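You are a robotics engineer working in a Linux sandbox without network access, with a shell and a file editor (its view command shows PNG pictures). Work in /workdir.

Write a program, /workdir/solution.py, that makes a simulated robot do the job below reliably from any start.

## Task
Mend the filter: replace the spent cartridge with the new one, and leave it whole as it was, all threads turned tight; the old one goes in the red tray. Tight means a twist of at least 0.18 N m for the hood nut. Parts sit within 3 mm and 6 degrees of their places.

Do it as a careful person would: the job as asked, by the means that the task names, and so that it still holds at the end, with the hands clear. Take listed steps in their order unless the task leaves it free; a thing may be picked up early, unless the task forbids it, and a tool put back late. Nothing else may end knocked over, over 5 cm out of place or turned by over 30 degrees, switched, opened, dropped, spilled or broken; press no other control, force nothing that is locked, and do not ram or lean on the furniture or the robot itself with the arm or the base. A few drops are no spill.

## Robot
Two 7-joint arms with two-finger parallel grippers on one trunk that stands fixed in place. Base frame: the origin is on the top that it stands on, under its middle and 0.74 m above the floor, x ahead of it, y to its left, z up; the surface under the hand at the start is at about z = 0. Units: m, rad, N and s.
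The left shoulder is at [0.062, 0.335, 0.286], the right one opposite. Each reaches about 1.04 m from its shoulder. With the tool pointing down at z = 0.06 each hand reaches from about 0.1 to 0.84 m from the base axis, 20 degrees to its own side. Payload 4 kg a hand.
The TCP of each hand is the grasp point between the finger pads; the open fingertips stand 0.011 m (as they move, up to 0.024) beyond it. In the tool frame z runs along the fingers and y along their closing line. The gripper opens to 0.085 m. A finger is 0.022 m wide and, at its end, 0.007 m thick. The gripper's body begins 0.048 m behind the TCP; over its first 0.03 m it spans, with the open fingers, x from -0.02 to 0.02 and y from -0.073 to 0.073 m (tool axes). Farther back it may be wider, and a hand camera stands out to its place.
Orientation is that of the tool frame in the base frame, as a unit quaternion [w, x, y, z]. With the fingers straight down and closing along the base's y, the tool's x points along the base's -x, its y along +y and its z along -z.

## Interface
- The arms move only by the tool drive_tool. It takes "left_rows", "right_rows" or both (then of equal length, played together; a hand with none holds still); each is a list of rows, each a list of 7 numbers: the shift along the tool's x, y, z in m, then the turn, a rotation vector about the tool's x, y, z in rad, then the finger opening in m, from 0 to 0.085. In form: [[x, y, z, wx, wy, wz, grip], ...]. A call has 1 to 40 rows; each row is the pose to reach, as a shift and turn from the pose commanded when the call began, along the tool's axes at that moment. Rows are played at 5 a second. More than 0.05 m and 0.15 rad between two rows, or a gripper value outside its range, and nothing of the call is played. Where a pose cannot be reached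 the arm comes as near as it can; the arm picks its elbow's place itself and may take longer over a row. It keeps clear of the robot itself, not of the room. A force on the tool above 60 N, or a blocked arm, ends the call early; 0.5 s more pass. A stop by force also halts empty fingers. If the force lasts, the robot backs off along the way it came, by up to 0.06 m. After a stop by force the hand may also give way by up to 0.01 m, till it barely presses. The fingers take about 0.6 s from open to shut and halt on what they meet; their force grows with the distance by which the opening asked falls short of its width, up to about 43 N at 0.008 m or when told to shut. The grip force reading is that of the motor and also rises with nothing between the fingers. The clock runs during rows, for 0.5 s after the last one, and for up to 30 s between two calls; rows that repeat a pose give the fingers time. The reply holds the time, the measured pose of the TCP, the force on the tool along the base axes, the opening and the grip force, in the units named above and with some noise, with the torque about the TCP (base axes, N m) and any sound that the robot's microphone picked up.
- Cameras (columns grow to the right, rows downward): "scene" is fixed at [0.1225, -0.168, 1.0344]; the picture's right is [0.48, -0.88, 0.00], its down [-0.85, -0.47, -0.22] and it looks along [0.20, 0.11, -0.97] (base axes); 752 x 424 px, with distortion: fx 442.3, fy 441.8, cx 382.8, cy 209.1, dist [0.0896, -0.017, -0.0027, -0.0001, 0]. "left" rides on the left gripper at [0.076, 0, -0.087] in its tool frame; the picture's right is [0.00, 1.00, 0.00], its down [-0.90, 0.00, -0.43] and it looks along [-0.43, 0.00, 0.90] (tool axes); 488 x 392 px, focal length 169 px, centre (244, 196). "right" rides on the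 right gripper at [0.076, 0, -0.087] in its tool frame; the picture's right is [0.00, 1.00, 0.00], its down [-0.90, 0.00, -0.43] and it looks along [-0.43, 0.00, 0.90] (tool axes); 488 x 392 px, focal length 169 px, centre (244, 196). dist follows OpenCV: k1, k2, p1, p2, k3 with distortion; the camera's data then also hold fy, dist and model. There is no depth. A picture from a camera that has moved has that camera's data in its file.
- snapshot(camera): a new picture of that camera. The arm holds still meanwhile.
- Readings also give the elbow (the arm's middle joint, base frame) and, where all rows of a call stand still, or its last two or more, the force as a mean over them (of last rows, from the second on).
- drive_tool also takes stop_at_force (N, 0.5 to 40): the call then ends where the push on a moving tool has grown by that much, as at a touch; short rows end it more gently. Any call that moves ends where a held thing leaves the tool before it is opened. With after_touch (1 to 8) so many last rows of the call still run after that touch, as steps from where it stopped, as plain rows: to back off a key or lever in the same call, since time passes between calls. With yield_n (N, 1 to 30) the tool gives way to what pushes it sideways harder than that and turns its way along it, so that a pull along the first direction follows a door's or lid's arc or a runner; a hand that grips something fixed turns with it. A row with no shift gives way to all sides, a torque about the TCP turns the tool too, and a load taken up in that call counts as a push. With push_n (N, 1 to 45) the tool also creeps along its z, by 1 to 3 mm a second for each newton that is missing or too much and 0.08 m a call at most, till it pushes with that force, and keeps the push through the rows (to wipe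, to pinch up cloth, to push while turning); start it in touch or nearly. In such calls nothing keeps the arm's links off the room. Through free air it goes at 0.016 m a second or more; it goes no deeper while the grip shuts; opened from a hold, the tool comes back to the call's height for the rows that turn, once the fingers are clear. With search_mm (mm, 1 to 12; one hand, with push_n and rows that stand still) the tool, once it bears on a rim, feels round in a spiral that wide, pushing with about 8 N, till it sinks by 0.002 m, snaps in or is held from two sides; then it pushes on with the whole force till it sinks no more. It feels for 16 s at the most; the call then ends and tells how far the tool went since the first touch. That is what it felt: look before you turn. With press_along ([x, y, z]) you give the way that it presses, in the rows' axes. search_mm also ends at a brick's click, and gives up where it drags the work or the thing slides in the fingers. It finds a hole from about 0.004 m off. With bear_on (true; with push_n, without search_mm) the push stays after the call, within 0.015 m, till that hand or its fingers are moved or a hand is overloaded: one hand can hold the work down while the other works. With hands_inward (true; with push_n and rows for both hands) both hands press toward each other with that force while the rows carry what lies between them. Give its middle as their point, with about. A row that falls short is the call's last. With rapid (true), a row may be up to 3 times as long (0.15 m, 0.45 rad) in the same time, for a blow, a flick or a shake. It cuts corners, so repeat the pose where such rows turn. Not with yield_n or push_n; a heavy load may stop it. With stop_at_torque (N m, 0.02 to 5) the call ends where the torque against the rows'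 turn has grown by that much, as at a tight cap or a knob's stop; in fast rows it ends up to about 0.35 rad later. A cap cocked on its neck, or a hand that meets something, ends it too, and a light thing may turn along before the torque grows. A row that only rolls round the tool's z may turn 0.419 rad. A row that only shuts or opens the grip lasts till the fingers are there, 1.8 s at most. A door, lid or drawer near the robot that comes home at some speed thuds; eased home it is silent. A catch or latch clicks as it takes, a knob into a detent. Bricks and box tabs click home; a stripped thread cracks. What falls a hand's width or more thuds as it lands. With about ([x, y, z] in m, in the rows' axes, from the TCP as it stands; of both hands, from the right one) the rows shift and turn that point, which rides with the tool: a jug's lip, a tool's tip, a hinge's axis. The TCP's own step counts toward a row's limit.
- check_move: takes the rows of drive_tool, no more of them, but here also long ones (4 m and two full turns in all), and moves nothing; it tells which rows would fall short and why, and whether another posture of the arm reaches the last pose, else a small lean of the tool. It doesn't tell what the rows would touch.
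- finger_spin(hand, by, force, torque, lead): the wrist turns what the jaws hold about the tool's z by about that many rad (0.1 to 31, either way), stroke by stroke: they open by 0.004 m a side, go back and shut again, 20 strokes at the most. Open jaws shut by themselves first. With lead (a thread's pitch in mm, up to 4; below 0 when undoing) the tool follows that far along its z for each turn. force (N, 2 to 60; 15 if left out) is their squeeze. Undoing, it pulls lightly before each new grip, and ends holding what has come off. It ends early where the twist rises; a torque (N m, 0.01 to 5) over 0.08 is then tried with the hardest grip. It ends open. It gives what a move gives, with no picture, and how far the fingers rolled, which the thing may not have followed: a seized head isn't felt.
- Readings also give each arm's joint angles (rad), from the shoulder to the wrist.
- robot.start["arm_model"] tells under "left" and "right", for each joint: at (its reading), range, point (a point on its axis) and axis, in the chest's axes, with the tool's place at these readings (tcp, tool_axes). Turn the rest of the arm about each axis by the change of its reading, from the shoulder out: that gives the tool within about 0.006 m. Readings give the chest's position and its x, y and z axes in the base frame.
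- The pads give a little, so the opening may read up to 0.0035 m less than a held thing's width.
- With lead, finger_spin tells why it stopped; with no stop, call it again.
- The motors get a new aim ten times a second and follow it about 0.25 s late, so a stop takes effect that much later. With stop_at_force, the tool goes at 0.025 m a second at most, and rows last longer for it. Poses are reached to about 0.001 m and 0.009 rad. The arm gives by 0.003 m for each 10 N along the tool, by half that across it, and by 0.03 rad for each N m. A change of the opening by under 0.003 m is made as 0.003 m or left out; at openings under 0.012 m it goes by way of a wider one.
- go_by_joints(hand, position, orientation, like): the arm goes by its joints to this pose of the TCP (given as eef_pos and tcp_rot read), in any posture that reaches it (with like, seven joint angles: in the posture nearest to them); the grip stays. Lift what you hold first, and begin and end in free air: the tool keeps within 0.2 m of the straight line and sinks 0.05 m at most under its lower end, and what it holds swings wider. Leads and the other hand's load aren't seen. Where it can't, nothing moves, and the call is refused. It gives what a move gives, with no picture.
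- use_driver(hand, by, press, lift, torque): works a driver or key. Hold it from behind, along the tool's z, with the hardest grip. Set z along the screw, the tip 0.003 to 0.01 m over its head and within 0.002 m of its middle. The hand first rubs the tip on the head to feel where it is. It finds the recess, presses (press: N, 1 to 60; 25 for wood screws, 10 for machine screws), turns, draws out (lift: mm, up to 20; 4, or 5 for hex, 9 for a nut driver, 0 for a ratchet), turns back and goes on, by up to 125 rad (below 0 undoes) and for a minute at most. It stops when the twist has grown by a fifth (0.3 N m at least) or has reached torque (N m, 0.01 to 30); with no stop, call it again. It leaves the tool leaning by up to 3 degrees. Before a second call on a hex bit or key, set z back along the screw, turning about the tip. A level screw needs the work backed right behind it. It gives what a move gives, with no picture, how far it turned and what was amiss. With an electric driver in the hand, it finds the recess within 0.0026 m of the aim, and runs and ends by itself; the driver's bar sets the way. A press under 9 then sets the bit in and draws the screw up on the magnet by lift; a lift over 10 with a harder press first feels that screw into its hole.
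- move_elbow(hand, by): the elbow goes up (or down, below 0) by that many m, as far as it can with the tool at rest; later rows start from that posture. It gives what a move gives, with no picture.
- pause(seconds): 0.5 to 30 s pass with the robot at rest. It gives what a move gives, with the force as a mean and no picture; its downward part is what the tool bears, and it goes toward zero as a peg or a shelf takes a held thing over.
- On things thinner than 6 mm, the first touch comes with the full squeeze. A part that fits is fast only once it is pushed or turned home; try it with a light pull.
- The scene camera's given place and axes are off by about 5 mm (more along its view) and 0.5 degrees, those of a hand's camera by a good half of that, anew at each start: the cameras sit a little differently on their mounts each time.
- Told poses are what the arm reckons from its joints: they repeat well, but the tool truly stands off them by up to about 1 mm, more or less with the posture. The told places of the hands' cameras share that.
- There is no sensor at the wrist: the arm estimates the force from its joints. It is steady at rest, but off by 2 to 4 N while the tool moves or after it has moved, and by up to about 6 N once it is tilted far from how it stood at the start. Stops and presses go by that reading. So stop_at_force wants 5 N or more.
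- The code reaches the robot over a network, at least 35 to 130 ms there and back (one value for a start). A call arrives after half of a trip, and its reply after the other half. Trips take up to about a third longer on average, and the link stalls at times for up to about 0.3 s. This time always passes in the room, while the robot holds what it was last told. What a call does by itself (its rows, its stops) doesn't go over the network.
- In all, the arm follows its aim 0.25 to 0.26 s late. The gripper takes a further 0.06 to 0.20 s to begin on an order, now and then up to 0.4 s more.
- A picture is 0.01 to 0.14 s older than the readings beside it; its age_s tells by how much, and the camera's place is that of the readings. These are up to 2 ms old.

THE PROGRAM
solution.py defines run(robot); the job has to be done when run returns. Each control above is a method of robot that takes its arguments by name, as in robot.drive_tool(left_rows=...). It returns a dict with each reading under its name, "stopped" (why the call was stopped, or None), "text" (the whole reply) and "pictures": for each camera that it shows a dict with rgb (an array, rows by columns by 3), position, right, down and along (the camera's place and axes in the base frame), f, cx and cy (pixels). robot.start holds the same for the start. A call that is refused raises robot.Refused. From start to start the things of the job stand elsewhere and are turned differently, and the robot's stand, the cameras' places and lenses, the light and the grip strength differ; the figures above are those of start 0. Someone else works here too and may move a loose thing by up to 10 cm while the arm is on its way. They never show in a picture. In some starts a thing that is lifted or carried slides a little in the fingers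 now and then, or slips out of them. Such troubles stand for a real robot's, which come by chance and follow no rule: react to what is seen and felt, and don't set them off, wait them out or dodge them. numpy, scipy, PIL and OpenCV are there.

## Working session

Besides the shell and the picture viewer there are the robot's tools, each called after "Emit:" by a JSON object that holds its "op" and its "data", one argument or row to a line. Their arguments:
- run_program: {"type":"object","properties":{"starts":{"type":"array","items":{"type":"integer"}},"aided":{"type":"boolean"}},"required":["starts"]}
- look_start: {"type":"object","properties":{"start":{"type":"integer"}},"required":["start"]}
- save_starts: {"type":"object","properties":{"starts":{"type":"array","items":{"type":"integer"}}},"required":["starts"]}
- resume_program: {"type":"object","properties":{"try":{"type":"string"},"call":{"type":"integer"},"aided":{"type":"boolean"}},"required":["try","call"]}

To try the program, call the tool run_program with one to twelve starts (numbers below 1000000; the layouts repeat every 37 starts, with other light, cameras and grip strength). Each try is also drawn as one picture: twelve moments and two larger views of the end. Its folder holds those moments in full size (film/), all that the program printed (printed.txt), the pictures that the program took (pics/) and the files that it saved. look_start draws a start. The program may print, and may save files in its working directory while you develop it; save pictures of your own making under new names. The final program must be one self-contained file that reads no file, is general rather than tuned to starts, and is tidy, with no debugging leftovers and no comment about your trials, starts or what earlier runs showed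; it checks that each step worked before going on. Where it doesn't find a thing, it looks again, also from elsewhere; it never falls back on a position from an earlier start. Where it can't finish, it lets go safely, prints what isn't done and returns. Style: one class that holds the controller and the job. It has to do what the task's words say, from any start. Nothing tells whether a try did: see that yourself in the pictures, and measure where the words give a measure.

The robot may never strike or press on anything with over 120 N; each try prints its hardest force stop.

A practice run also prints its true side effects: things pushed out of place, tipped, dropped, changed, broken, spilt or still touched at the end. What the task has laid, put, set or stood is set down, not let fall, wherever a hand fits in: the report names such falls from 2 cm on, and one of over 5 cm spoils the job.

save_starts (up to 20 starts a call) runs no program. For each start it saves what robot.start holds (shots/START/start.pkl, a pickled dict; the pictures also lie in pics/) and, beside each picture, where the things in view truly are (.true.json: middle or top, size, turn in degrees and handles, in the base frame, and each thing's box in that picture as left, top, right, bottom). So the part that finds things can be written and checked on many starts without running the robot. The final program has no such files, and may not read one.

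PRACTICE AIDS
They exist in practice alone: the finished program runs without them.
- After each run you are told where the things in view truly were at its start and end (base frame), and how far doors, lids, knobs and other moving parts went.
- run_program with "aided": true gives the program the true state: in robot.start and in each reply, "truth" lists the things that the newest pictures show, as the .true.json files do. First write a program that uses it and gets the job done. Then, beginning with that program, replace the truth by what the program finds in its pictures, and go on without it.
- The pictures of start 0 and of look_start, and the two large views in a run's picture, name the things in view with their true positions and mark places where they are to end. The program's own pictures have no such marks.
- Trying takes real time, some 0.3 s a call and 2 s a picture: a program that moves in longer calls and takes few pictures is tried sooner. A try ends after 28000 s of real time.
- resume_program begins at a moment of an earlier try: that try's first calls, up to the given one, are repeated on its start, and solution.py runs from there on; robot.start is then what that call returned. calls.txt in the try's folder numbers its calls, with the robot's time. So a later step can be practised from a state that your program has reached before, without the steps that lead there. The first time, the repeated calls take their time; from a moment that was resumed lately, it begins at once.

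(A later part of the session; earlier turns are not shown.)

```bash
cd /workdir; sed -n 1,400p dev/job.py
```

```text
# ---------------------------------------------------------------- the robot and its job

DOWN = frame(axes=np.diag([1.0, -1.0, -1.0]))
AHEAD = upright(0.45, 0.1)              # the middle of the area that is searched for a part not yet seen
ASIDE = frame((0.045, 0, 0))            # from here, the camera has a free view of what was under the empty hand
BEHIND = frame((-0.075, 0, 0))          # and from here, of what was under the part in the hand
SHORT = frame((0, 0, -0.035))           # from here on, the fingers go straight along their length
UPPER_ARM, FOREARM, WRIST = 0.42, 0.314, 0.31  # the lengths from shoulder to elbow, on to the wrist, and on to the TCP
NEAR, FAR = 0.26, 0.72                  # the wrist's least and greatest distance from the shoulder
SWING = 0.75 * np.pi                    # how far the hand rolls to either side; at 0 its camera points outward
BULK = np.array([(0.105, 0, -0.08, 0.02), (0, 0.075, -0.05, 0.02), (0, -0.075, -0.05, 0.02),  # balls round the hand's corners
                 (0, 0, -0.15, 0.06), (0, 0, -WRIST, 0.08)])                                  # and round its wrist
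HOVER = 0.14                            # the empty hand clears the filter at this height
LEVEL = (0.01, 0.01, 0, 0, 0, 0.1)      # how a part that stands on the table may be off
LOOSE = (0.004,) * 3 + (0.1,) * 3       # and one that has fallen
SLIDING = (0.001, 0.0005, 0.001, 0.005, 0.02, 0.005)         # and one in the fingers
SLIDING_NUT = (0.0001, 0.0003, 0.0015, 0.005, 0.01, 0.005)   # a nut is too slim to show its distance from the camera
PITCH, THREAD = 0.001, 0.006            # the thread's pitch, and how far a nut runs on it
TIGHT, MARGIN = 0.18, 0.11              # the twist that counts as tight, and how much more is asked for
BEARING, PUSHES = 16, (20, 26, 32)      # the pushes that keep the filter from turning with a nut, to undo and to tighten it
NOTCH = 0.21                            # how far a nut is turned between two readings of its twist
GIVE = 0.0005                           # how far the arm gives for each newton
PROBES = 0.0009 * np.array([(0, 0), (1, 0), (-1, 0), (0, 1), (0, -1), (0, 0), (2, 1), (-2, -1), (2, -1), (-2, 1)])
ENTRY = {"nut": 0.008, "hood": 0.02, "new cartridge": 0.038}  # how far a part goes down over its studs or into the tub


def grips(sides, width, jaws, ends, keep_upright=True):
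    """Ways to take a part: from each of its like sides, with the fingers leaning by the given degrees from straight down
    and ending at the given place (mm). `rest` is how the part is then laid down, as nearly upright as may be."""
    width, jaws = width * MM, np.array(jaws, float)
    opening = min(1.2 * width + 0.009, 0.082)
    hand, shut = (gripper(np.eye(4), span).shape for span in (opening, width))
    found = []
    for lean, end in ends.items():
        along, down = (spin((-np.radians(angle), 0, 0)) @ (0, 0, -1) for angle in (lean, lean // 90 * 90))
        rest = frame(axes=[jaws, np.cross(jaws, down), -down]) if lean >= 90 else np.eye(4)
        detour = 6.0 * np.radians(lean) if keep_upright else 2.0 * (lean % 90 > 0)
        for yaw in np.arange(sides) * TURN / sides:
            for y in (jaws, -jaws):
                pose = frame(np.array(end) * MM - fingertip(width) * along, np.c_[np.cross(y, along), y, along])
                found.append(Record(pose=upright(yaw=yaw) @ pose, rest=rest @ upright(yaw=-yaw), lean=lean, detour=detour,
                                    width=width, opening=opening, hand=hand, shut=shut))
    return found


ROUND_CARTRIDGE = {0: (0, 0, 40), 45: (0, 8, 36), 90: (0, 10, 28), 135: (0, 8, 20), 180: (0, 0, 16)}
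GRIPS = {"nut": grips(12, 24, (1, 0, 0), {0: (0, 0, 26.4), 45: (0, -2.8, 32.2), 90: (0, -5, 35)})
         + grips(12, 15.5, (1, 0, 0), {135: (0, -2.8, 15.8), 180: (0, 0, 17)}) + grips(12, 41, (0, 0, 1), {90: (0, -2, 20.5)}),
         "hood": grips(1, 62, (0, 1, 0), {0: (0, 0, 7.7), 180: (0, 0, 16)})
         + grips(2, 62, (1, 0, 0), {45: (0, 15, 15), 90: (0, 14, 13), 135: (0, 18, 19)}),
         "new cartridge": grips(4, 50, (1, 0, 0), ROUND_CARTRIDGE) + grips(4, 56, (0, 0, 1), {90: (0, 10, 28)}),
         "spent cartridge": grips(4, 50, (1, 0, 0), ROUND_CARTRIDGE, False) + grips(4, 56, (0, 0, 1), {90: (0, 10, 28)}, False)}
NUT_GRIP = GRIPS["nut"][0]


def above(pose, height):
    return frame((*pose[:2, 3], height), pose[:3, :3])


def lifted(pose, rise):
    return above(pose, pose[2, 3] + rise)


def levelled(pose, height=0.0):
    return upright(*pose[:2, 3], height, heading(pose))


def tilt(tool):
    """The turn about a level axis that takes the tool from pointing straight down to the way it points."""
    x, y, z = tool[:3, 2]
    return np.array([y, -x, 0]) * np.arccos(np.clip(-z, -1, 1)) / max(np.hypot(x, y), 1e-9)


def plumbed(tool):
    return frame(tool[:3, 3], spin(-tilt(tool)) @ tool[:3, :3])


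def misfit(a, b):
    """How far two poses lie apart across the table, for a part about 0.1 m long."""
    return gap(a, b) + 0.05 * Rotation.from_matrix(a[:3, :3] @ b[:3, :3].T).magnitude()


class FilterJob:
    """Takes the filter apart, changes its cartridge and builds it up again. What goes amiss raises RuntimeError."""

    def __init__(self, robot):
        self.robot = robot
        start = robot.start
        self.arms = []
        for name in ("left", "right"):
            model = start["arm_model"][name]
            self.arms.append(Record(name=name, opening=min(start[name + "_width"], 0.085), mount=None, bias=np.zeros(3),
                                    shoulder=start["chest position"] + np.array(model["point"][1]) @ start["chest axes"],
                                    sense=np.sign(np.dot(model["axis"][6], model["tool_axes"][2]))))
        self.arm, self.held, self.hold, self.grip = None, None, None, None
        self.troubles = (RuntimeError, ValueError, robot.Refused)
        self.note(start)
        for arm in self.arms:
            arm.goal, arm.camera = arm.tool, np.linalg.inv(arm.tool) @ make_view(start["pictures"][arm.name]).told
        # A part's seat is its place in the tub's frame; it is mounted while it sits there.
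        self.tub = part("tub", seat=np.eye(4), mounted=True)
        self.hood = part("hood", seat=upright(z=0.046), mounted=True)
        self.nuts = [part("nut", seat=upright(x, 0, 0.052), mounted=True) for x in (0.058, -0.058)]
        self.spent = part("spent cartridge", seat=upright(z=0.008), mounted=True)
        self.new = part("new cartridge", seat=upright(z=0.008))
        self.tray = part("tray")
        self.leaflet = part("leaflet")
        self.parts = [self.hood, self.tub, *self.nuts, self.spent, self.new, self.tray, self.leaflet]
        self.bad_spots, self.shunned, self.home, self.hindered = [], [], None, False
        self.surveyed = [make_view(start["pictures"]["scene"])] + [
            make_view(start["pictures"][arm.name], screens=[gripper(arm.tool, arm.width)]) for arm in self.arms]

    # ------------------------------------------------------------ the job

    def run(self):
        steps = [("find the parts", self.survey),
                 ("take the first nut off", self.put_aside, self.nuts[0]),
                 ("take the second nut off", self.put_aside, self.nuts[1]),
                 ("take the hood off", self.put_aside, self.hood),
                 ("put the spent cartridge in the tray", self.discard),
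                 ("put the new cartridge in", self.put_on, self.new),
                 ("put the hood on", self.put_on, self.hood),
                 ("put the first nut on", self.put_on, self.nuts[0]),
                 ("tighten the first nut", self.tighten, self.nuts[0]),
                 ("put the second nut on", self.put_on, self.nuts[1]),
                 ("tighten the second nut", self.tighten, self.nuts[1]),
                 ("set the filter straight", self.straighten),
                 ("check the result", self.inspect)]
        for k, (name, *step) in enumerate(steps):
            if not self.insist(name, *step):
                self.give_up()
                print("Not done:", "; ".join(later[0] for later in steps[k:]))
                return
        print("The filter is mended.")

    def insist(self, name, step, *things):
        for attempt in range(8):
            try:
                if attempt:
                    self.draw_back()
                step(*things)
                return True
            except self.troubles as trouble:
                print(f"While trying to {name}: {trouble}")
        return False

    def give_up(self):
        for step in (self.draw_back, self.park):
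            try:
                step()
            except self.troubles as trouble:
                print(f"While letting go: {trouble}")

    def survey(self):
        """Finds the parts, and measures the filter and the hand's camera against each other."""
        for thing in (self.leaflet, self.tub, self.tray, self.new):
            if thing.pose is None:
                self.spot(thing, self.surveyed, 0.8)
        if self.leaflet.pose is None:
            self.spot(self.leaflet, [self.overview(), *self.surveyed], 0.8)
        self.choose_arm(self.tray, self.new)
        if self.leaflet.pose is None:
            self.spot(self.leaflet, [self.overview(), *self.surveyed[3:]], 0.8)
        for thing in (self.tray, self.new):
            if thing.pose is None and not self.spot(thing, self.surveyed[3:], 0.8):
                self.seek(thing)
        self.choose_arm(self.tray, self.new)

    def put_aside(self, thing):
        if thing.mounted:
            self.pick(thing, self.tub)
        self.stand_up(thing)

    def stand_up(self, thing):
        """Leaves a part standing on the table; one that has fallen over is righted a quarter turn at a time."""
        for _ in range(7):
            self.park()
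            if thing.fallen:
                self.locate(thing)
            if not thing.fallen:
                return
            self.pick(thing, thing)
        raise RuntimeError(f"the {thing.kind} doesn't come to stand upright")

    def discard(self):
        for _ in range(3):
            if self.held is self.spent and self.grip.lean % 90 == 0:
                break
            self.park()
            if self.spent.fallen:
                self.locate(self.spent)
            self.pick(self.spent, self.tray)

        def ground():
            out = self.tray.pose[:2, 3] - self.arm.shoulder[:2]
            reach = np.linalg.norm(out)
            shift = np.clip(np.clip(reach, NEAR, FAR - 0.03) - reach, -0.017, 0.017) * out / reach
            floor = upright(*shift, 0.004) @ self.tray.pose
            return min((turned(floor, k * TURN / 4) for k in range(4)), key=lambda pose: self.strain(self.laying(pose)))

        self.hover(self.tray, lambda: self.laying(ground()))
        self.set_down(ground())
        if self.spent.fallen:
            self.locate(self.spent)
        self.hover(self.tray, lambda: self.over(self.tray.pose, swing=np.clip(self.swing(), -SWING, SWING)))
        if np.abs(apply(np.linalg.inv(self.tray.pose), self.middle(self.spent))).max() > 0.042:
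            raise RuntimeError("the spent cartridge isn't in the tray")

    def put_on(self, thing):
        """Sets a part on its seat, or a nut on its stud."""
        if thing is self.new and not self.tub.oriented:
            self.park()
            self.orient(self.tub)
        if self.held is not thing or thing.fallen:
            self.stand_up(thing)
            self.pick(thing, self.tub, thing.seat)
        rest, entry = THREAD if thing.kind == "nut" else 0, ENTRY[thing.kind]

        def aim():
            seat = lifted(self.tub.pose @ thing.seat, rest)
            if thing.kind != "nut":
                return self.carrying(seat)
            across = heading(seat) + TURN / 4 + heading(self.hold)
            return self.handiest([self.carrying(upright(*seat[:3, 3], across + k * np.pi)) for k in (0, 1)])

        self.hover(self.tub, aim)
        if thing is self.new and not self.tub.oriented:
            raise RuntimeError("the tub has been moved")
        self.travel(aim())
        self.gauge(self.look(), self.tub, 0.003)
        for offset in PROBES:
            self.move(lifted(aim(), entry + 0.006), step=0.012)
            self.gauge(self.look(), self.tub, 0.003)
            probe = aim() @ frame((*offset, 0))
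            self.move(lifted(probe, entry + 0.003))
            if self.bear_down(probe):
                break
            self.move(lifted(self.arm.tool, 0.005), step=0.003)
        else:
            thing.fallen, thing.oriented, self.tub.oriented = True, False, False
            raise RuntimeError(f"the {thing.kind} doesn't go into its place")
        thing.mounted, self.held = True, None
        thing.pose = lifted(self.tub.pose @ thing.seat, rest)
        self.release()
        if not self.seated(thing):
            thing.mounted, thing.fallen = False, True
            raise RuntimeError(f"the {thing.kind} doesn't sit in its place")

    def seated(self, thing):
        view = self.look()
        if not self.spot(self.tub, [view]):
            view = self.hover(self.tub, lambda: self.over(self.tub.pose))
        seat = thing.pose
        fit([view], self.scene(), [([thing], (0.002, 0.002, 0.002, 0.02, 0.02, 0.05))])
        off = np.linalg.norm(thing.pose[:3, 3] - seat[:3, 3])
        thing.pose = seat
        return thing.fitted > 0.4 and off < 0.003

    def straighten(self):
        """Slides the filter back to where it stood, if turning the nuts has shifted it."""
        for _ in range(2):
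            self.hover(self.tub, self.over_filter)
            if misfit(self.tub.pose, self.home) < 0.0025:
                return
            self.grasp(self.hood, self.home @ self.hood.seat)
            hold = np.linalg.inv(self.arm.tool) @ self.tub.pose
            self.move(self.home @ np.linalg.inv(hold), step=0.004, turn=0.05, stop_at_force=15)
            place(self.group(self.tub), levelled(self.arm.tool @ hold) @ self.hood.seat)
            self.release()

    def over_filter(self):
        """The tool over the filter, turned so that its camera sees both nuts."""
        return self.handiest([self.over(self.tub.pose, yaw=heading(self.tub.pose) + k * TURN / 4) for k in (-1, 1)])

    def inspect(self):
        self.hover(self.tub, self.over_filter)
        for thing in (self.hood, *self.nuts):
            if not self.seated(thing):
                raise RuntimeError(f"the {thing.kind} doesn't sit in its place")
        self.move(self.leaned(above(self.arm.tool, 0.22)))

    # ------------------------------------------------------------ the nuts

    def roll(self, angle, opening, turn=0.4, sink=(0.0, 0.0), **options):
        """Sets the opening, then rolls the hand clockwise about its own axis while it sinks from one depth to another."""
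        first = int(opening == self.arm.opening and angle != 0)
        self.arm.opening = opening
        shares = np.linspace(0, 1, int(np.ceil(abs(angle) / turn)) + 1)[first:]
        if self.drive([frame((0, 0, np.interp(t, (0, 1), sink)), spin((0, 0, angle * t))) for t in shares], **options):
            raise RuntimeError("the hand was stopped while it rolled")

    def rise(self, nut):
        return nut.pose[2, 3] - nut.seat[2, 3]

    def round_nut(self, nut, swing):
        return self.over(nut.pose, nut.pose[2, 3] + NUT_GRIP.pose[2, 3], swing=swing)

    def regrip(self, nut, swing):
        """Lets go of a nut on its stud, rolls back and closes on it anew, centred by eye."""
        if abs(self.swing() - swing) > 0.1:
            self.roll(self.swing() - swing, NUT_GRIP.opening)
            self.gauge(self.look(), self.tub)
            self.move(self.round_nut(nut, swing))
        self.squeeze(nut, 0.021)

    def stroke(self, nut, angle, **options):
        """Turns the gripped nut along its thread; the hand leans on it a little, so that the filter stays put."""
        sink, lean = PITCH * angle / TURN, 0.0 if "push_n" in options else 0.0012
        nut.pose = above(nut.pose, nut.seat[2, 3] + np.clip(self.rise(nut) - sink, 0, THREAD))
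        self.roll(angle, self.arm.opening, sink=(lean, lean + sink), **{"turn": 0.3, **options})

    def unscrew(self, nut):
        """Undoes a nut, and ends holding it just over its stud."""
        self.grip = NUT_GRIP
        self.hover(nut, lambda: self.round_nut(nut, -SWING), True)
        self.reach_for(nut, lambda: self.round_nut(nut, -SWING))
        if self.rise(nut) < 0.0001:
            self.squeeze(nut, 0.0)
            self.stroke(nut, -0.8, turn=0.1, push_n=BEARING)
        for _ in range(int((THREAD - self.rise(nut)) / PITCH * np.pi / SWING) + 2):
            self.regrip(nut, -SWING)
            self.stroke(nut, -2 * SWING)
        self.take(nut)
        if not self.comes_free():
            self.held, nut.mounted, nut.pose = None, True, lifted(self.tub.pose @ nut.seat, THREAD - PITCH)
            self.stroke(nut, 2 * SWING)
            raise RuntimeError("the filter came up with the nut")

    def tighten(self, nut):
        """Runs a nut down, then bears on it and turns it on till one high reading or two fair ones show it to be tight."""
        self.grip = NUT_GRIP
        self.hover(nut, lambda: self.round_nut(nut, SWING), True)
        self.reach_for(nut, lambda: self.round_nut(nut, SWING))
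        while self.rise(nut) > 1.2 * PITCH:
            self.regrip(nut, SWING)
            self.stroke(nut, 2 * SWING)
        readings, twists, slides = [], [0.0], 0
        for _ in range(12):
            self.regrip(nut, SWING)
            twist, slid = self.wind(nut, PUSHES[min(slides, len(PUSHES) - 1)], readings)
            twists, slides = sorted(twists + [twist])[-2:], slides + slid
            margin = MARGIN if slides < len(PUSHES) else MARGIN / 3
            if twists[1] > TIGHT + 2 * margin or np.mean(twists) > TIGHT + margin:
                print(f"A nut is tight; the twist on it read {twists[1]:.2f} N m.")
                nut.pose = self.tub.pose @ nut.seat
                self.release()
                return
        raise RuntimeError("the nut doesn't get tight")

    def wind(self, nut, push, readings):
        """Turns the gripped nut in small steps till it resists; tells its twist then, and whether the filter slid."""
        self.roll(0, 0.0)
        self.roll(0, 0.0, push_n=push)
        hidden = 0
        for _ in np.arange(0, 2 * SWING, NOTCH):
            before = heading(self.tub.pose)
            self.stroke(nut, NOTCH, turn=NOTCH / 3, push_n=push)
            readings.append(self.arm.twist)
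            hidden = 0 if self.spot(self.tub, [self.look()]) else hidden + 1
            if hidden > 2:  # the fingers hide the filter only while the camera looks along it
                raise RuntimeError("the filter isn't seen under the hand")
            slid = wrap(before - heading(self.tub.pose)) > 0.04
            if slid or readings[-1] - np.percentile(readings, 40) > TIGHT + MARGIN / 2:
                break
        # The reading has an offset that stays while the arm is at rest: what drops as the fingers open is the twist.
        self.roll(0, NUT_GRIP.opening)
        twist = readings[-1] - self.arm.twist
        self.roll(0, NUT_GRIP.opening, sink=(-GIVE * push, 0))
        return twist, slid

    # ------------------------------------------------------------ taking and leaving parts

    def pick(self, thing, to, seat=None):
        """Takes a part up, held so that the same hand can bring it to another part, or to a seat on that."""
        self.choose_arm(thing, to)
        if thing.kind == "nut" and thing.mounted:
            self.unscrew(thing)
        else:
            self.grasp(thing, None if seat is None or thing.kind == "nut" else to.pose @ seat)
            self.take(thing)
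            if thing is self.hood and 0.8 < thing.pose[2, 2] < 0.999:
                # A tilted hood may be cocked on a stud; it lets go of that as it is levelled about its highest edge.
                rim = apply(thing.pose, thing.shape.corners[thing.shape.corners[:, 2] == 0])[:, 2].max()
                self.move(self.leaned(self.carrying(levelled(thing.pose, rim))), step=0.003, turn=0.05)
            if gap(thing.pose, self.tub.pose) < 0.06 and not self.comes_free():
                self.held, thing.fallen = None, True
                self.shunned.append(self.arm.tool)
                raise RuntimeError(f"the filter came up with the {thing.kind}")
        self.move(self.leaned(above(self.arm.goal, self.safe_height())), step=0.012)

    def comes_free(self):
        """Lifts the held part a little and tells whether the filter stays down; if not, both are lowered again."""
        self.move(lifted(self.arm.goal, 0.012), step=0.004)
        view, group, shares = self.look(), self.group(self.tub), []
        before = group[0].pose
        for rise in (0, 0.012):
            place(group, lifted(before, rise))
            fit([view], self.scene(), [(group, (0.001, 0.001, 0, 0, 0, 0.03))], (3, 2, 1.5))
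```

```bash
cd /workdir; sed -n 400,720p dev/job.py
```

```text
            fit([view], self.scene(), [(group, (0.001, 0.001, 0, 0, 0, 0.03))], (3, 2, 1.5))
            shares.append((2 * group[0].fitted + self.tub.fitted) / 3)
        place(group, before)
        if shares[1] <= max(shares[0], 0.35):
            return True
        self.move(lifted(self.arm.goal, -0.012), step=0.003)
        return False

    def grasp(self, thing, goal):
        """Closes the fingers on a part, in a way that also suits the pose it is to be brought to."""
        def cost(grip):
            there = 0 if goal is None else self.strain(goal @ grip.pose) - self.strain(thing.pose @ grip.pose)
            return self.awkwardness(thing, thing.pose, grip) + max(there, 0)

        def aim():
            self.grip = min((grip for grip in GRIPS[thing.kind] if thing.fallen or grip.lean == 0), key=cost)
            return self.leaned(thing.pose @ self.grip.pose)

        for _ in range(3):
            if thing is self.new and not (thing.oriented or thing.fallen):
                self.orient(thing)
            self.hover(thing, aim, True)
            if thing is not self.new or thing.oriented or thing.fallen:
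                break
        else:
            raise RuntimeError(f"the {thing.kind} doesn't stay where it is")
        hold = np.linalg.inv(thing.pose) @ aim()
        self.reach_for(thing, lambda: thing.pose @ hold)
        self.squeeze(thing, self.grip.width - 0.008)
        self.gauge(self.look(), thing)

    def reach_for(self, thing, aim):
        """Lowers the open hand round a part."""
        if misfit(aim() @ SHORT, self.arm.tool) > 0.002:
            self.move(above(aim() @ SHORT, self.arm.tool[2, 3]))
        for short in (SHORT, np.eye(4)):
            if self.feel(aim() @ short, 0.005, 10):
                self.shunned.append(aim())
                raise RuntimeError(f"the fingers met something on their way to the {thing.kind}")
            self.gauge(self.look(), thing)
        self.move(aim())

    def squeeze(self, thing, opening):
        self.roll(0, opening)
        if not -0.0025 < self.arm.width - self.grip.width < 0.0055:
            raise RuntimeError(f"the fingers didn't close on the {thing.kind}")

    def take(self, thing):
        self.held, self.hold, thing.mounted = thing, np.linalg.inv(self.arm.tool) @ thing.pose, False

    def carrying(self, pose):
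        """The tool's pose that puts the held part at a pose."""
        return pose @ np.linalg.inv(self.hold)

    def bear_down(self, tool):
        """Lowers the held part till it bears, and tells whether that was at the given pose of the tool."""
        for _ in range(3):
            height = self.arm.tool[2, 3]
            if not self.move(lifted(tool, -0.007), step=0.002, stop_at_force=7):
                return False
            if self.arm.tool[2, 3] < tool[2, 3] + 0.0025:
                return True
            if self.arm.tool[2, 3] > height - 0.006:
                return False
        return False

    def laying(self, ground):
        """The tool's pose that lays the held part down, as its grip allows, at a pose on a level surface."""
        rest = ground @ self.grip.rest
        rest[:2, 3] -= self.middle(self.held, rest)[:2] - ground[:2, 3]
        tool = self.leaned(self.carrying(rest), strict=False)
        return lifted(tool, ground[2, 3] - lowest(self.held, tool @ self.hold))

    def set_down(self, ground):
        thing = self.held
        self.travel(self.laying(ground))
        doubtful = not self.gauge_hold(self.look())
        tool = self.laying(ground)
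        touched = self.feel(lifted(tool, 0.008), 0.005, 10) or self.feel(lifted(tool, -0.025), 0.002, 7)
        rise = self.arm.tool[2, 3] - tool[2, 3]
        if not touched or rise > 0.02:
            raise RuntimeError(f"the {thing.kind} didn't come to rest where it should")
        self.release()
        thing.fallen = self.grip.lean >= 90 or doubtful or abs(rise) > 0.005
        if not thing.fallen:
            thing.pose = levelled(thing.pose, ground[2, 3])
            thing.fallen = not self.spot(thing, [self.look()])

    def release(self):
        self.held = None
        if self.arm.opening < self.arm.width - 0.001:
            self.roll(0, min(self.arm.width + 0.016, 0.085))
        if slant(self.arm.tool) > 0.3 and self.arm.tool[2, 3] < HOVER - 0.01:
            self.move(self.arm.tool @ SHORT, step=0.015)
        self.move(above(self.arm.tool, max(self.arm.tool[2, 3], HOVER)), step=0.015)

    def park(self):
        """Lays the held part on a free spot of the table, so that it can be taken again."""
        thing = self.held
        if thing is None:
            return

        def cost(ground):
            tool = self.laying(ground)
            total = self.strain(tool) + self.crowding(tool, self.grip, thing) + 10 * gap(ground, self.tub.pose)
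            if self.grip.lean >= 90 and thing is not self.spent:
                onward = [grip for grip in GRIPS[thing.kind] if grip.lean == self.grip.lean // 90 * 90 - 45]
                total += min(self.awkwardness(thing, tool @ self.hold, grip) for grip in onward)
            return total

        ground = min((upright(*spot, 0, k * TURN / 12) for spot in self.free_spots(thing) for k in range(12)), key=cost)
        self.bad_spots.append(ground[:2, 3])
        self.set_down(ground)
        self.bad_spots.pop()

    def free_spots(self, thing):
        """A few bare places near the filter, with as much room as may be for a part and for the hand that takes it."""
        wanted = {"nut": 0.06, "hood": 0.095}.get(thing.kind, 0.08) + 0.03 * (self.grip.lean > 0)
        span = np.arange(-0.4, 0.4, 0.005)
        places = lattice(span, span) + self.tub.pose[:2, 3]
        free = np.any([bare_table(view, places) for view in self.surveyed], 0)
        clear = cv2.distanceTransform(free.astype(np.uint8), cv2.DIST_L2, 5)[::3, ::3].ravel() * 0.005
        places = places[::3, ::3].reshape(-1, 2)
        near = KDTree(self.outlines([thing])[:, :2]).query(places)[0]
        room = np.minimum.reduce([clear + 0.02, near, [self.room(np.r_[p, 0]) for p in places]])
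        reach = np.linalg.norm(places - self.arm.shoulder[:2], axis=1)
        cost = np.linalg.norm(places - self.tub.pose[:2, 3], axis=1) + 10 * np.maximum(wanted - room, 0)
        good = (room > 0.04) & (reach > NEAR + 0.03) & (reach < FAR - 0.04) & (places[:, 0] > 0.1)
        spots = []
        for spot in places[good][np.argsort(cost[good])]:
            if len(spots) < 6 and all(np.linalg.norm(spot - p) > 0.05 for p in spots + self.bad_spots):
                spots.append(spot)
        if not spots:
            raise RuntimeError(f"there is no free spot for the {thing.kind}")
        return spots

    def draw_back(self):
        """Gets the hand clear after a mishap; a part that it holds stays in it."""
        if self.hindered:
            self.hindered = False
            self.stow(self.arm.tool[None, :3, 3], 1.0)
        if self.arm is not None and self.held is None:
            self.release()
        elif self.arm is not None:
            self.move(above(self.arm.tool, max(self.safe_height(), self.arm.tool[2, 3])), step=0.012)

    # ------------------------------------------------------------ looking

    def scene(self):
        return [thing for thing in self.parts if thing.pose is not None]

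    def outlines(self, group, around=None):
        """Points on the edges of all parts but some; only the near ones, if a point is given."""
        points = np.vstack([apply(t.pose, t.shape.points[::3]) for t in besides(self.scene(), group)])
        distances = np.zeros(len(points)) if around is None else np.linalg.norm(points - around, axis=1)
        return points[distances < max(distances.min() + MM, 0.13)]

    def group(self, thing):
        """The parts that move together with a part, the most telling one first."""
        return [t for t in self.parts if t.mounted] if thing.mounted else [thing]

    @staticmethod
    def middle(thing, pose=None):
        return apply(thing.pose if pose is None else pose, (0, 0, thing.shape.corners[:, 2].max() / 2))

    def look(self):
        arm = self.arm
        picture = self.robot.snapshot(camera=arm.name)["pictures"][arm.name]
        view = make_view(picture, np.eye(4) if arm.mount is None else arm.mount)
        tool = view.told @ np.linalg.inv(arm.camera)
        shift = tool[:3, 3] - arm.tool[:3, 3]
        arm.tool, arm.goal, arm.bias = tool, frame(shift) @ arm.goal, arm.bias + shift
        view.screens = [gripper(arm.tool, arm.width)]
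        if self.held is not None:
            self.held.pose = arm.tool @ self.hold
        return view

    def overview(self):
        return make_view(self.robot.snapshot(camera="scene")["pictures"]["scene"])

    def spot(self, thing, views, radius=0.0):
        """Looks for a part within a radius of where it is thought to be, and tells whether it is there."""
        group = self.group(thing)
        lead, known = group[0], thing.pose is not None
        others = besides(self.scene(), group)
        for member in group if not known else ():
            member.pose = AHEAD @ (LEANING if member is self.leaflet else member.seat if member.mounted else np.eye(4))
        spread = {"leaflet": (0.02, 0, 0, 0, 0, 0), "tray": (0,) * 6}.get(thing.kind, LEVEL)
        start = best = lead.pose
        record = 0.0
        for view in views:
            screens = view.screens + besides(others, [self.tray])
            for score, pose in search(view, group, screens, start[:2, 3] if radius else None, radius):
                if score >= LOOKS[lead.kind].sure[0]:
                    place(group, pose)
                    fit([view], others + group, [(group, spread)])
                    if lead.fitted >= LOOKS[lead.kind].sure[1] and score + lead.fitted > record:
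                        record, best = score + lead.fitted, lead.pose
            place(group, start)
        place(group, best)
        for member in group:
            if not record and not known:
                member.pose = None
            elif record and (not known or gap(start, best) > 0.025):
                member.oriented = False
                self.home = member.pose if member is self.tub else self.home
        return record > 0

    def gauge_hold(self, view):
        """Measures how the held part sits in the fingers, in which it may have slid, and tells whether that is clear."""
        results, spread = [], SLIDING_NUT if self.held.kind == "nut" and self.grip.lean == 0 else SLIDING
        for pose in [lifted(self.held.pose, -drop) for drop in (0, 0.003, 0.006, 0.009)]:
            self.held.pose, jaws = pose, Record(shape=None, pose=self.arm.tool)
            fit([view], self.scene(), [([jaws, self.held], spread)])
            results.append((self.held.fitted - 0.02 * len(results), self.held.pose))
        self.held.fitted, self.held.pose = max(results, key=lambda r: r[0])
        self.take(self.held)
        return self.held.fitted > 0.3

    def gauge(self, view, thing=None, turn=0.05):
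        """Measures the held part, and another one that has hardly moved."""
        if self.held is not None and not self.gauge_hold(view) and self.held is not self.spent:
            self.held.fallen = True
            raise RuntimeError(f"the {self.held.kind} isn't clearly seen in the fingers")
        if thing is not None:
            group, before = self.group(thing), thing.pose
            movers = [(group, np.array(LOOSE) / 3 if thing.fallen else (0.003, 0.003, 0, 0, 0, turn))]
            if thing is self.tub and self.hood.mounted:
                movers.append(([self.hood], (0.0003, 0.0003, 0, 0, 0, 0.004)))
            fit([view], self.scene(), movers)
            share = group[0].fitted
            found = share > 0.45 or not thing.fallen and (self.spot(thing, [view]) or self.spot(thing, [view], 0.06))
            if not found and share < 0.3:
                raise RuntimeError(f"the {group[0].kind} isn't seen where it should be")
            if gap(thing.pose, before) > 0.009:
                raise RuntimeError(f"the {thing.kind} has been moved")

    def hover(self, thing, aim, opened=False):
        """Brings the hand over the pose that aim gives, and follows the part there if it has been moved."""
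        for _ in range(4):
            target, before = aim(), thing.pose
            if opened:
                self.arm.opening = self.grip.opening
            self.travel(target if self.held is None else self.outlook(target))
            if thing.fallen:
                return None
            view = self.look()
            if self.held is not None:
                self.gauge(view)
            if self.spot(thing, [view]) or self.spot(thing, [view], 0.14):
                if misfit(thing.pose, before) < 0.02:
                    return view
            elif thing.mounted or thing is self.tray:
                self.seek(thing)
            else:
                thing.fallen = True
                raise RuntimeError(f"the {thing.kind} no longer stands where it stood")
        raise RuntimeError(f"the {thing.kind} doesn't stay where it is")

    def outlook(self, tool):
        """A pose from which the camera sees the place that the held part hides at a pose of the tool."""
        options = [self.over(tool, tool[2, 3], yaw=heading(tool) + yaw) @ BEHIND for yaw in (0, 1.5, -1.5)]
        return min(options, key=lambda option: self.strain(option) + abs(wrap(heading(option) - heading(tool))))

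    def locate(self, thing):
        """Finds how a part lies that may have fallen, from pictures taken all round it."""
        self.draw_back()
        known, centre, hint = thing.pose, self.middle(thing), None
        for k in range(12):
            views = self.look_round(centre)
            merit = self.make_out(thing, views, centre, 0.06 if hint else 0.2) if len(views) > 1 else 0
            if hint and (merit > 1.0 or hint.merit > 1.25):
                thing.pose = thing.pose if merit > hint.merit - 0.25 else hint.pose
                break
            if merit > 1.2 and gap(frame(self.middle(thing)), frame(centre)) < 0.05:
                break
            hint = Record(merit=merit, pose=thing.pose) if merit > 1.0 else None
            centre = self.middle(thing) if hint else self.middle(thing, known) + spin((0, 0, 2.4 * k)) @ (0.15, 0, 0)
        else:
            thing.pose = known
            raise RuntimeError(f"the {thing.kind} isn't to be found")
        thing.oriented = False
        if thing is self.hood and thing.pose[:3, 0] @ known[:3, 0] < 0:
            thing.pose = thing.pose @ upright(yaw=np.pi)
        if thing.pose[2, 2] > 0.997 and thing.pose[2, 3] < 0.002:
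            thing.pose, thing.fallen = levelled(thing.pose), False

    def look_round(self, centre):
        """Pictures of a place from those of its sides that the hand can get to."""
        views = []
        for swing in np.linspace(1, -1, 4) * np.copysign(SWING, self.swing()):
            tool = self.over(frame(centre), 0.165, swing=swing) @ ASIDE
            if self.strain(self.leaned(tool, strict=False)) < 3:
                self.arm.opening = 0.085
                self.travel(tool, 0.165)
                views.append(self.look())
        return views

    def make_out(self, thing, views, centre, radius):
        """Sets a fallen part to the pose that suits some pictures best, and tells how well that is, from 0 to 2."""
        record, best, others = 0.0, thing.pose, besides(self.scene(), [thing])
        screens = [t for t in besides(others, [self.hood, self.tray]) if t.kind == "nut" or not t.mounted]
        for score, pose in search_fallen(views, thing, screens, centre, radius):
            for thing.pose in face_up(views, others, thing, pose) if "cartridge" in thing.kind else [pose]:
                fit(views, self.scene(), [([thing], LOOSE)])
                if score > 0.4 and score + thing.fitted > record and self.room(self.middle(thing)) > -0.02:
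                    record, best = score + thing.fitted, thing.pose
        if thing.kind == "nut":
            best = best @ upright(yaw=-np.arctan2(best[2, 0], best[2, 1]))
        thing.pose = best
        return record

    def seek(self, thing):
        """Looks for a missing part from higher up, and then from other places."""
        near = next((t.pose for t in (thing, self.tub) if t.pose is not None), self.arm.tool)
        for turn in (0, 0.5, -0.5):
            out = spin((0, 0, turn)) @ (near[:3, 3] - self.arm.shoulder) * (1, 1, 0)
            middle = frame(self.arm.shoulder + out * np.clip(1, *np.array([0.33, 0.55]) / np.linalg.norm(out)))
            for swing in (0, 2.1, -2.1):
                tool = self.over(middle, 0.24, swing=swing)
                if self.strain(tool) < np.pi:
```

```bash
cd /workdir; sed -n 720,1000p dev/job.py; cat dev/t51.py; cat dev/t52.py
```

```text
                if self.strain(tool) < np.pi:
                    self.travel(tool, 0.24)
                    if self.spot(thing, [self.look(), self.overview()], 0.8 if thing.pose is None else 0.2 + 0.4 * abs(turn)):
                        return
        raise RuntimeError(f"the {thing.kind} isn't to be found")

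    def read_front(self, thing, views):
        """Turns the model of a keyed part the right way round, if its marks show."""
        yaws = np.arange(0, TURN - 0.1, LOOKS[thing.kind].period)
        poses = [turned(thing.pose, yaw) for yaw in yaws]
        sign = front_signs if thing is self.new else label_sign if self.hood.mounted else slot_sign
        signs = np.max([[sign(view, self.scene(), pose) for pose in poses] for view in views], 0)
        if max(signs) > sorted(signs)[-2] + 0.15:
            yaw = yaws[np.argmax(signs)]
            if thing is self.tub:
                self.home = turned(self.home, yaw)
                for other in besides(self.parts, [thing, self.new, self.tray, self.leaflet]):
                    other.seat = upright(yaw=-yaw) @ other.seat
            thing.pose, thing.oriented = turned(thing.pose, yaw), True

    def orient(self, thing):
        """Looks at a keyed part from one side after another, till it shows which way it faces."""
        tried = []

        def aim():
            tools = [self.over(thing.pose, yaw=heading(thing.pose) + k * TURN / 8) @ ASIDE for k in range(8)]
            costs = [self.strain(tool) + 4 * sum(misfit(tool, old) < 0.02 for old in tried) for tool in tools]
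            return tools[np.argmin(costs + np.tile([2, 0], 4))]

        for _ in range(7):
            self.read_front(thing, [self.hover(thing, aim)])
            if thing.oriented:
                return
            tried.append(self.arm.tool)
        raise RuntimeError(f"it isn't to be seen which way the {thing.kind} faces")

    def calibrate(self):
        """Finds how the hand's camera sits on its mount, from views of the filter from all round."""
        arm = self.arm
        if self.tub.pose is None:
            self.seek(self.tub)
        group, views, poses, cameras = self.group(self.tub), [], [], []
        for swing in np.linspace(1, -1, 4) * SWING * np.sign(self.swing()):
            views.append(self.hover(self.tub, lambda: self.over(self.tub.pose, swing=swing) @ ASIDE))
            poses.append(group[0].pose)
            cameras.append(np.linalg.inv(frame(-arm.bias) @ arm.tool) @ views[-1].told)
        middle = blend(poses)
        if max(misfit(pose, middle) for pose in poses) > 0.012:
            raise RuntimeError("the filter has been moved")
        shift = np.mean([(middle - pose)[:3, 3] @ view.pose[:3, :3] for view, pose in zip(views, poses)], 0)
        for view in views:
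            view.pose = view.told @ frame(shift)
        place(group, middle)
        fit(views, self.scene(), [(group, LEVEL), (views, (0.003,) * 3 + (0.006,) * 3)], (3, 2, 2, 1.5, 1.5))
        if self.tub.fitted < 0.45:
            raise RuntimeError("the views of the filter don't agree")
        arm.mount, arm.camera = np.linalg.inv(views[0].told) @ views[0].pose, blend(cameras)
        if all(other.mount is None for other in besides(self.arms, [arm])):
            self.home = self.tub.pose
        self.surveyed += views
        if self.hood.mounted:
            self.read_front(self.tub, views)

    # ------------------------------------------------------------ where the hands may go

    def choose_arm(self, *things):
        """Sets an arm that reaches the filter and these parts to work, and gets the other one out of its way."""
        things = [thing for thing in (self.tub, *things) if thing.pose is not None]
        places = np.array([thing.pose[:3, 3] for thing in things] or [self.arms[0].tool[:3, 3]])
        slack = np.array([0.07 * (thing is self.tray) for thing in things] or [0])

        def margin(arm):
            reach = np.linalg.norm((places - arm.shoulder)[:, :2], axis=1)
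            return min(*(reach + slack - NEAR), *(FAR - 0.02 + slack - reach), self.before_leaflet(arm.shoulder * (1, 1, 0)) / 4)

        if self.arm is None or margin(self.arm) < -0.04:
            self.arm = max(self.arms, key=lambda arm: min(margin(arm), 0.03))
        self.stow(np.vstack([places, *[t.pose[:3, 3] for t in besides(self.scene(), [self.leaflet])]]), 0.34)
        if self.arm.mount is None:
            self.calibrate()

    def stow(self, places, berth):
        """Takes the idle hand so far from the working arm's way to some places, or else as far as it goes."""
        worker, held, idle = self.arm, self.held, besides(self.arms, [self.arm])[0]
        swept = np.vstack([worker.shoulder + t * (places - worker.shoulder) for t in (0.5, 0.75, 1)])[:, :2]

        def distance(place):
            return min(np.linalg.norm(swept - place[:2], axis=1).min(), berth)

        options = [idle.shoulder * (1, 1, 0) + spin((0, 0, a)) @ (0.29, 0, 0.36) for a in np.arange(-1.5, 1.55, 0.1)]
        options = [p for p in options if self.leaflet.pose is not None and self.before_leaflet(p * (1, 1, 0)) > -0.07]
        best = max(options, key=lambda p: distance(p) - 0.05 * np.linalg.norm(p - idle.tool[:3, 3]), default=None)
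        if best is not None and distance(idle.tool[:3, 3]) < min(distance(best) - 0.03, berth - 0.06):
            self.arm, self.held = idle, None
            try:
                self.travel(self.over(frame(best), swing=np.clip(self.swing(), -SWING, SWING)), best[2])
            finally:
                self.arm, self.held = worker, held

    def before_leaflet(self, point):
        """How far a point lies in front of the leaflet, which leans toward the wall."""
        return 1.0 if self.leaflet.pose is None else apply(np.linalg.inv(self.leaflet.pose), point)[2]

    def room(self, point):
        """How far a point is from the leaflet, the arms' feet and the post between them."""
        feet = [np.linalg.norm(arm.shoulder[:2] - point[:2]) - (0.07 if arm is self.arm else 0.09) for arm in self.arms]
        return min(self.before_leaflet(point), np.linalg.norm(point[:2]) - 0.07, *feet)

    def posture(self, tool):
        """How the arm stands at a pose of the tool, with its elbow up: how far it reaches, and how much its wrist bends."""
        way = apply(tool, (0, 0, -WRIST)) - self.arm.shoulder
        reach, side = np.linalg.norm(way), np.array([-way[1], way[0], 0]) / np.linalg.norm(way[:2])
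        dip = np.arccos(np.clip((reach ** 2 + FOREARM ** 2 - UPPER_ARM ** 2) / (2 * reach * FOREARM), -1, 1))
        return reach, np.arccos(np.clip(tool[:3, 2] @ spin(dip * side) @ way / reach, -1, 1))

    def strain(self, tool):
        """How awkward a pose of the tool is: its swing, and more where the arm is at its limits or the hand lacks room."""
        room = min(min(self.room(point), point[2]) - girth for point, girth in zip(apply(tool, BULK[:, :3]), BULK[:, 3]))
        (reach, bend), swing = self.posture(tool), abs(self.swing(tool))
        return swing + 20 * max(swing - 2.5, 0) + 150 * max(-room, 0) + 100 * max(NEAR - reach, reach - FAR, 0) \
            + 40 * max(bend - 1.8, 0) + 5 * sum(misfit(tool, pose) < 0.024 for pose in self.shunned)

    def crowding(self, tool, grip, thing):
        """More strain where the hand comes close to other parts or the table, on its way to a pose or as it closes there."""
        points = self.outlines(self.group(thing), apply(tool, (0, 0, -0.06)))
        way = [tool, tool @ SHORT, lifted(tool @ SHORT, 0.025)] if slant(tool) > 0.2 else [tool]
        hands = [Record(shape=grip.hand, pose=pose) for pose in way] + [Record(shape=grip.shut, pose=tool)]
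        free = min(clearance(hand, points) for hand in hands)
        return 400 * max(0.007 - free, 0) + 2000 * max(0.001 - free, -apply(tool, grip.hand.corners)[:, 2].min(), 0)

    def awkwardness(self, thing, pose, grip):
        """How ill a grip suits a part at a pose."""
        tool = pose @ grip.pose
        if tool[2, 2] > -0.55:
            return np.inf
        return self.strain(tool) + self.crowding(self.leaned(tool, strict=False), grip, thing) + grip.detour

    def handiest(self, tools):
        return min(tools, key=self.strain)

    def azimuth(self, pose):
        return np.arctan2(*(pose[:3, 3] - self.arm.shoulder)[1::-1])

    def swing(self, tool=None):
        """How far a pose of the tool, or else the tool as it stands, is rolled from the middle of its range."""
        if tool is None:
            return wrap(self.swing(self.arm.tool) + self.arm.roll) - self.arm.roll
        return wrap(heading(plumbed(tool)) - self.azimuth(tool))

    def over(self, pose, height=HOVER, yaw=None, swing=None):
        """The tool pointing down over a pose, at a yaw or a swing, or else in the handiest way."""
        if yaw is None and swing is None:
            return self.handiest([self.over(pose, height, swing=s) for s in np.linspace(-2, 2, 9)])
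        return upright(*pose[:2, 3], height, self.azimuth(pose) + swing if yaw is None else yaw) @ DOWN

    def leaned(self, tool, strict=True):
        """A pose of the tool, leaning about the TCP as little as it takes for the arm to reach it."""
        axis = spin((0, 0, self.azimuth(tool))) @ (0, 1, 0)
        for lean in sorted(np.arange(-15, 16) * 0.02, key=abs):
            option = frame(tool[:3, 3], spin(lean * axis) @ tool[:3, :3])
            if NEAR < self.posture(option)[0] < FAR:
                return option
        if strict:
            raise RuntimeError("that is out of the arm's reach")
        return tool

    def safe_height(self):
        """The height at which the hand, and what it holds, clears everything on the table."""
        top = max([apply(t.pose, t.shape.corners)[:, 2].max() for t in besides(self.scene(), [self.held, self.leaflet])] + [0])
        hang = 0.025
        if self.held is not None:
            hang = max(self.arm.tool[2, 3] - lowest(self.held, self.held.pose), -lowest(self.held, DOWN @ self.hold))
        return max(top + hang + 0.02, HOVER)

    # ------------------------------------------------------------ moving

    def note(self, reply):
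        for arm in self.arms:
            turn = Rotation.from_quat(np.roll(reply[arm.name + "_tcp_rot"], -1))
            arm.tool = frame(reply[arm.name + "_eef_pos"] + arm.bias, turn.as_matrix())
            arm.width, arm.joints = reply[arm.name + "_width"], reply[arm.name + "_joint angles"]
            arm.roll, arm.twist = arm.sense * arm.joints[6], reply[arm.name + "_wrist_torque"][2]
        if self.held is not None:
            self.held.pose = self.arm.tool @ self.hold

    def drive(self, poses, **options):
        """Plays poses that are given in the tool's frame, and tells why it was stopped, if it was."""
        arm = self.arm
        rows = np.c_[np.array(poses)[:, :3, 3], self.turns(poses), np.full(len(poses), arm.opening)].tolist()
        reply = self.robot.drive_tool(**{arm.name + "_rows": rows}, **options)
        self.note(reply)
        # A move lands a little beside the commanded pose, and it is that which the next rows start from.
        goal = arm.goal @ poses[-1]
        reached = not reply["stopped"] and np.linalg.norm(goal[:3, 3] - arm.tool[:3, 3]) < 0.0015
        arm.goal = blend([goal, arm.tool], (0.7, 0.3)) if reached else arm.tool
        if self.held is not None and arm.width < self.grip.width - 0.0025:
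            thing, self.held = self.held, None
            thing.pose, thing.fallen = levelled(thing.pose), True
            raise RuntimeError(f"the {thing.kind} slipped out of the fingers")
        return reply["stopped"]

    @staticmethod
    def turns(poses):
        """The poses' rotation vectors, going on past half a turn."""
        turns = np.array([Rotation.from_matrix(pose[:3, :3]).as_rotvec() for pose in poses])
        turns[:, 2] = np.unwrap(turns[:, 2])
        return turns

    def move(self, target, step=0.04, turn=0.14, **options):
        """Goes straight to a pose, rolling the way that the wrist allows, and tells whether a touch stopped it."""
        for _ in range(4):
            start, plumb = self.arm.goal, plumbed(self.arm.goal)
            shift, tip = target[:3, 3] - start[:3, 3], tilt(target) - tilt(start)
            yaw = wrap(heading(plumbed(target)) - heading(plumb))
            if gap(target, start) > 0.02 or abs(yaw) > 0.3:
                about = self.swing(target) - self.swing() + wrap(self.azimuth(target) - self.azimuth(start))
                yaw = about + wrap(yaw - about)
            angle = abs(yaw) + 1.5 * np.linalg.norm(tip)
            count = int(max(np.linalg.norm(shift) / step, angle / turn)) + 1
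            way = [frame(start[:3, 3] + t * shift, spin(tilt(start) + t * tip) @ spin((0, 0, t * yaw)) @ plumb[:3, :3])
                   for t in np.arange(1, count + 1)[:39] / count if t * angle < 2.9]
            stopped = self.drive([np.linalg.inv(start) @ pose for pose in way + way[-1:]], **options)
            if stopped and "stop_at_force" in options:
                return True
            if stopped:
                raise RuntimeError(stopped)
            if len(way) == count and np.linalg.norm(self.arm.tool[:3, 3] - target[:3, 3]) < 0.006:
                return False
        self.shunned.append(target)
        self.hindered = True
        raise RuntimeError("the arm doesn't get to where it should")

    def feel(self, target, step, force):
        """Goes slowly to a pose, and tells whether something stands in the way; a stop that doesn't repeat is none."""
        for _ in range(4):
            before = self.arm.tool[:3, 3]
            if not self.move(target, step=step, stop_at_force=force):
                return False
            if np.linalg.norm(self.arm.tool[:3, 3] - before) < 0.003:
                break
        return True

    def unwind(self):
        """Bends the wrist the usual way again, high in the air; once tilting has turned it over, it can't roll freely."""
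        arm = self.arm
        self.move(self.leaned(above(arm.tool, 0.32)))
        tool = self.leaned(self.over(arm.tool, 0.32, swing=0))
        self.note(self.robot.go_by_joints(hand=arm.name, position=(tool[:3, 3] - arm.bias).tolist(),
                                          orientation=np.roll(Rotation.from_matrix(tool[:3, :3]).as_quat(), 1).tolist(),
                                          like=[*map(float, arm.joints[:4]), 0.0, 1.3, 0.0]))
        arm.goal = arm.tool

    def travel(self, target, height=0.0):
        """Goes over a pose of the tool, by way of a safe height and round the arm's own foot; it tilts only on the spot."""
        height = max(self.safe_height(), height)
        if self.arm.tool[2, 3] < height - 0.005:
            self.move(self.leaned(above(self.arm.tool, height)), step=0.02)
        if misfit(self.arm.tool, target) > 0.02:
            if slant(self.arm.tool) > 0.35:
                self.move(self.leaned(plumbed(self.arm.tool)))
            if self.arm.joints[5] < -0.3:
                self.unwind()
            if slant(target) > 0.35:
                self.travel(plumbed(target), height)
        halfway = ((self.arm.tool + target)[:3, 3] / 2 - self.arm.shoulder) * (1, 1, 0)
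        if np.linalg.norm(halfway) < NEAR and abs(wrap(self.azimuth(target) - self.azimuth(self.arm.tool))) > 0.8:
            way = frame(self.arm.shoulder + halfway / np.linalg.norm(halfway) * (NEAR + 0.04))
            self.move(self.over(way, self.arm.tool[2, 3], swing=(self.swing() + self.swing(target)) / 2))
        if self.arm.tool[2, 3] > height + 0.03:
            self.move(self.leaned(above(target, self.arm.tool[2, 3])))
        self.move(self.leaned(above(target, height)), step=0.04 if self.held is None else 0.03)


def run(robot):
    FilterJob(robot).run()
"""offline replay on a clean run's pictures"""
import sys,json,glob,pickle; sys.path.insert(0,'/workdir/dev')
import numpy as np
from PIL import Image
np.set_printoptions(suppress=True,linewidth=200,precision=3)
exec(open('/workdir/dev/vis.py').read()+open('/workdir/dev/job.py').read())
def pic(run,n):
    f=glob.glob('/workdir/runs/%s/pics/%03d_*.png'%(run,n))[0]; j=json.load(open(f[:-3]+'json')); j['rgb']=np.array(Image.open(f).convert('RGB')); return j
def setup(run,cal,tubxy,yaw):
    st=dict(pickle.load(open('/workdir/shots/0/start.pkl','rb')))
    class R: Refused=KeyError; start=st
    j=FilterJob(R()); j.arm=j.arms[0]
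    def view(n,w,mount=np.eye(4)):
        v=make_view(pic(run,n),mount); v.tool=v.told@np.linalg.inv(j.arm.camera); v.screens=[gripper(v.tool,w)]; return v
    g=j.group(j.tub)
    for t in g: t.pose=upright(*tubxy,0,np.radians(yaw))@t.seat
    vs=[view(n,.085) for n in cal]
    fit(vs,j.scene(),[(g,LEVEL),(vs,(.003,)*3+(.006,)*3)],(5,4,3,2,2,1.5,1.5))
    mount=np.linalg.inv(vs[0].told)@vs[0].pose
    print('mount',mount[:3,3]*1e3,j.tub.fitted,j.tub.pose[:3,3])
    return j,lambda n,w:view(n,w,mount)
def show(p): return '%s tilt %.0f'%(p[:3,3]*1e3,np.degrees(np.arccos(np.clip(p[2,2],-1,1))))
if __name__=='__main__':
    run='043_start569822'
    j,view=setup(run,(7,10,12,15),(.298,.019),-71)
    j.tray.pose=upright(.333,.223,0,np.radians(-96)); j.spent.mounted=False; j.spent.pose=upright(.335,.224,.004,np.radians(-6))
    j.new.mounted=True; j.new.pose=j.tub.pose@j.new.seat
    j.leaflet.pose=upright(.52,.07,0,np.radians(-98))@LEANING
    nut=j.nuts[1] if j.nuts[1].pose[1,3]>j.nuts[0].pose[1,3] else j.nuts[0]
    nut.mounted=False; nut.pose=upright(.383,.04,0)
    print('tub',j.spot(j.tub,[view(422,.038)]),show(j.tub.pose),np.degrees(heading(j.tub.pose)))
    v=view(427,.038)
    others=besides(j.scene(),[nut])
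    for sc,p in search(v,[nut],v.screens+besides(others,[j.tray]),nut.pose[:2,3],.14):
        nut.pose=p; fit([v],j.scene(),[([nut],LEVEL)]); print('search %.2f fitted %.2f'%(sc,nut.fitted),show(nut.pose))
    nut.pose=upright(.383,.04,0)
    for ns,rad in (((433,435,437,439),.2),((441,443,445,447),.06)):
        vs=[view(n,.085) for n in ns]; c=j.middle(nut)
        screens=[t for t in besides(others,[j.hood,j.tray]) if t.kind=='nut' or not t.mounted]
        for sc,p in search_fallen(vs,nut,screens,c,rad):
            keep=nut.pose; nut.pose=p; fit(vs,j.scene(),[([nut],LOOSE)]); print(ns,'%.2f %.2f'%(sc,nut.fitted),show(p),'->',show(nut.pose)); nut.pose=keep
        print('merit',j.make_out(nut,vs,c,rad),show(nut.pose))
import sys; sys.path.insert(0,'/workdir/dev')
from t51 import *
run='043_start63991'
st=pickle.load(open('/workdir/shots/63991/start.pkl','rb'))
class R: Refused=KeyError; start=st
j=FilterJob(R()); j.arm=j.arms[0]
for t in (j.leaflet,j.tub,j.tray,j.new): print(t.kind,j.spot(t,j.surveyed,.8), None if t.pose is None else (t.pose[:3,3],round(np.degrees(heading(t.pose)))))
j2,view=setup(run,(7,10,12,15),(.226,-.017),-115)
j.surveyed+=[view(n,.085) for n in (7,10,12,15)]
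est=j.leaflet.pose
for n,w in ((12,.085),(92,.024),(176,.082),(189,.062),(195,.078),(249,.082)):
    j.leaflet.pose=est; v=view(n,w); ok=j.spot(j.leaflet,[v]); print(n,ok,j.leaflet.pose[:3,3],np.degrees(heading(j.leaflet.pose)).round(1),'room at spot %.3f'%j.before_leaflet((.333,.08,0)))
j.leaflet.pose=est; print('estimate: room at spot %.3f'%j.before_leaflet((.333,.08,0)))
for nut,p in zip(j.nuts,((.305,-.06),(.20,-.14))): nut.mounted=False; nut.pose=upright(*p)
j.grip=GRIPS['hood'][0]; j.held=j.hood; j.hood.mounted=False; j.hold=np.linalg.inv(j.grip.pose)
for s in j.free_spots(j.hood):
    cs=[]
    for k in range(12):
        g=upright(*s,0,k*TURN/12); tool=j.laying(g); cs.append((j.strain(tool)+j.crowding(tool,j.grip,j.hood)+10*gap(g,j.tub.pose),j.strain(tool),j.crowding(tool,j.grip,j.hood),k))
    print(s,'room %.3f near %.3f'%(j.room(np.r_[s,0]),np.linalg.norm(j.outlines([j.hood])[:,:2]-s,axis=1).min()),np.round(min(cs),2))
```

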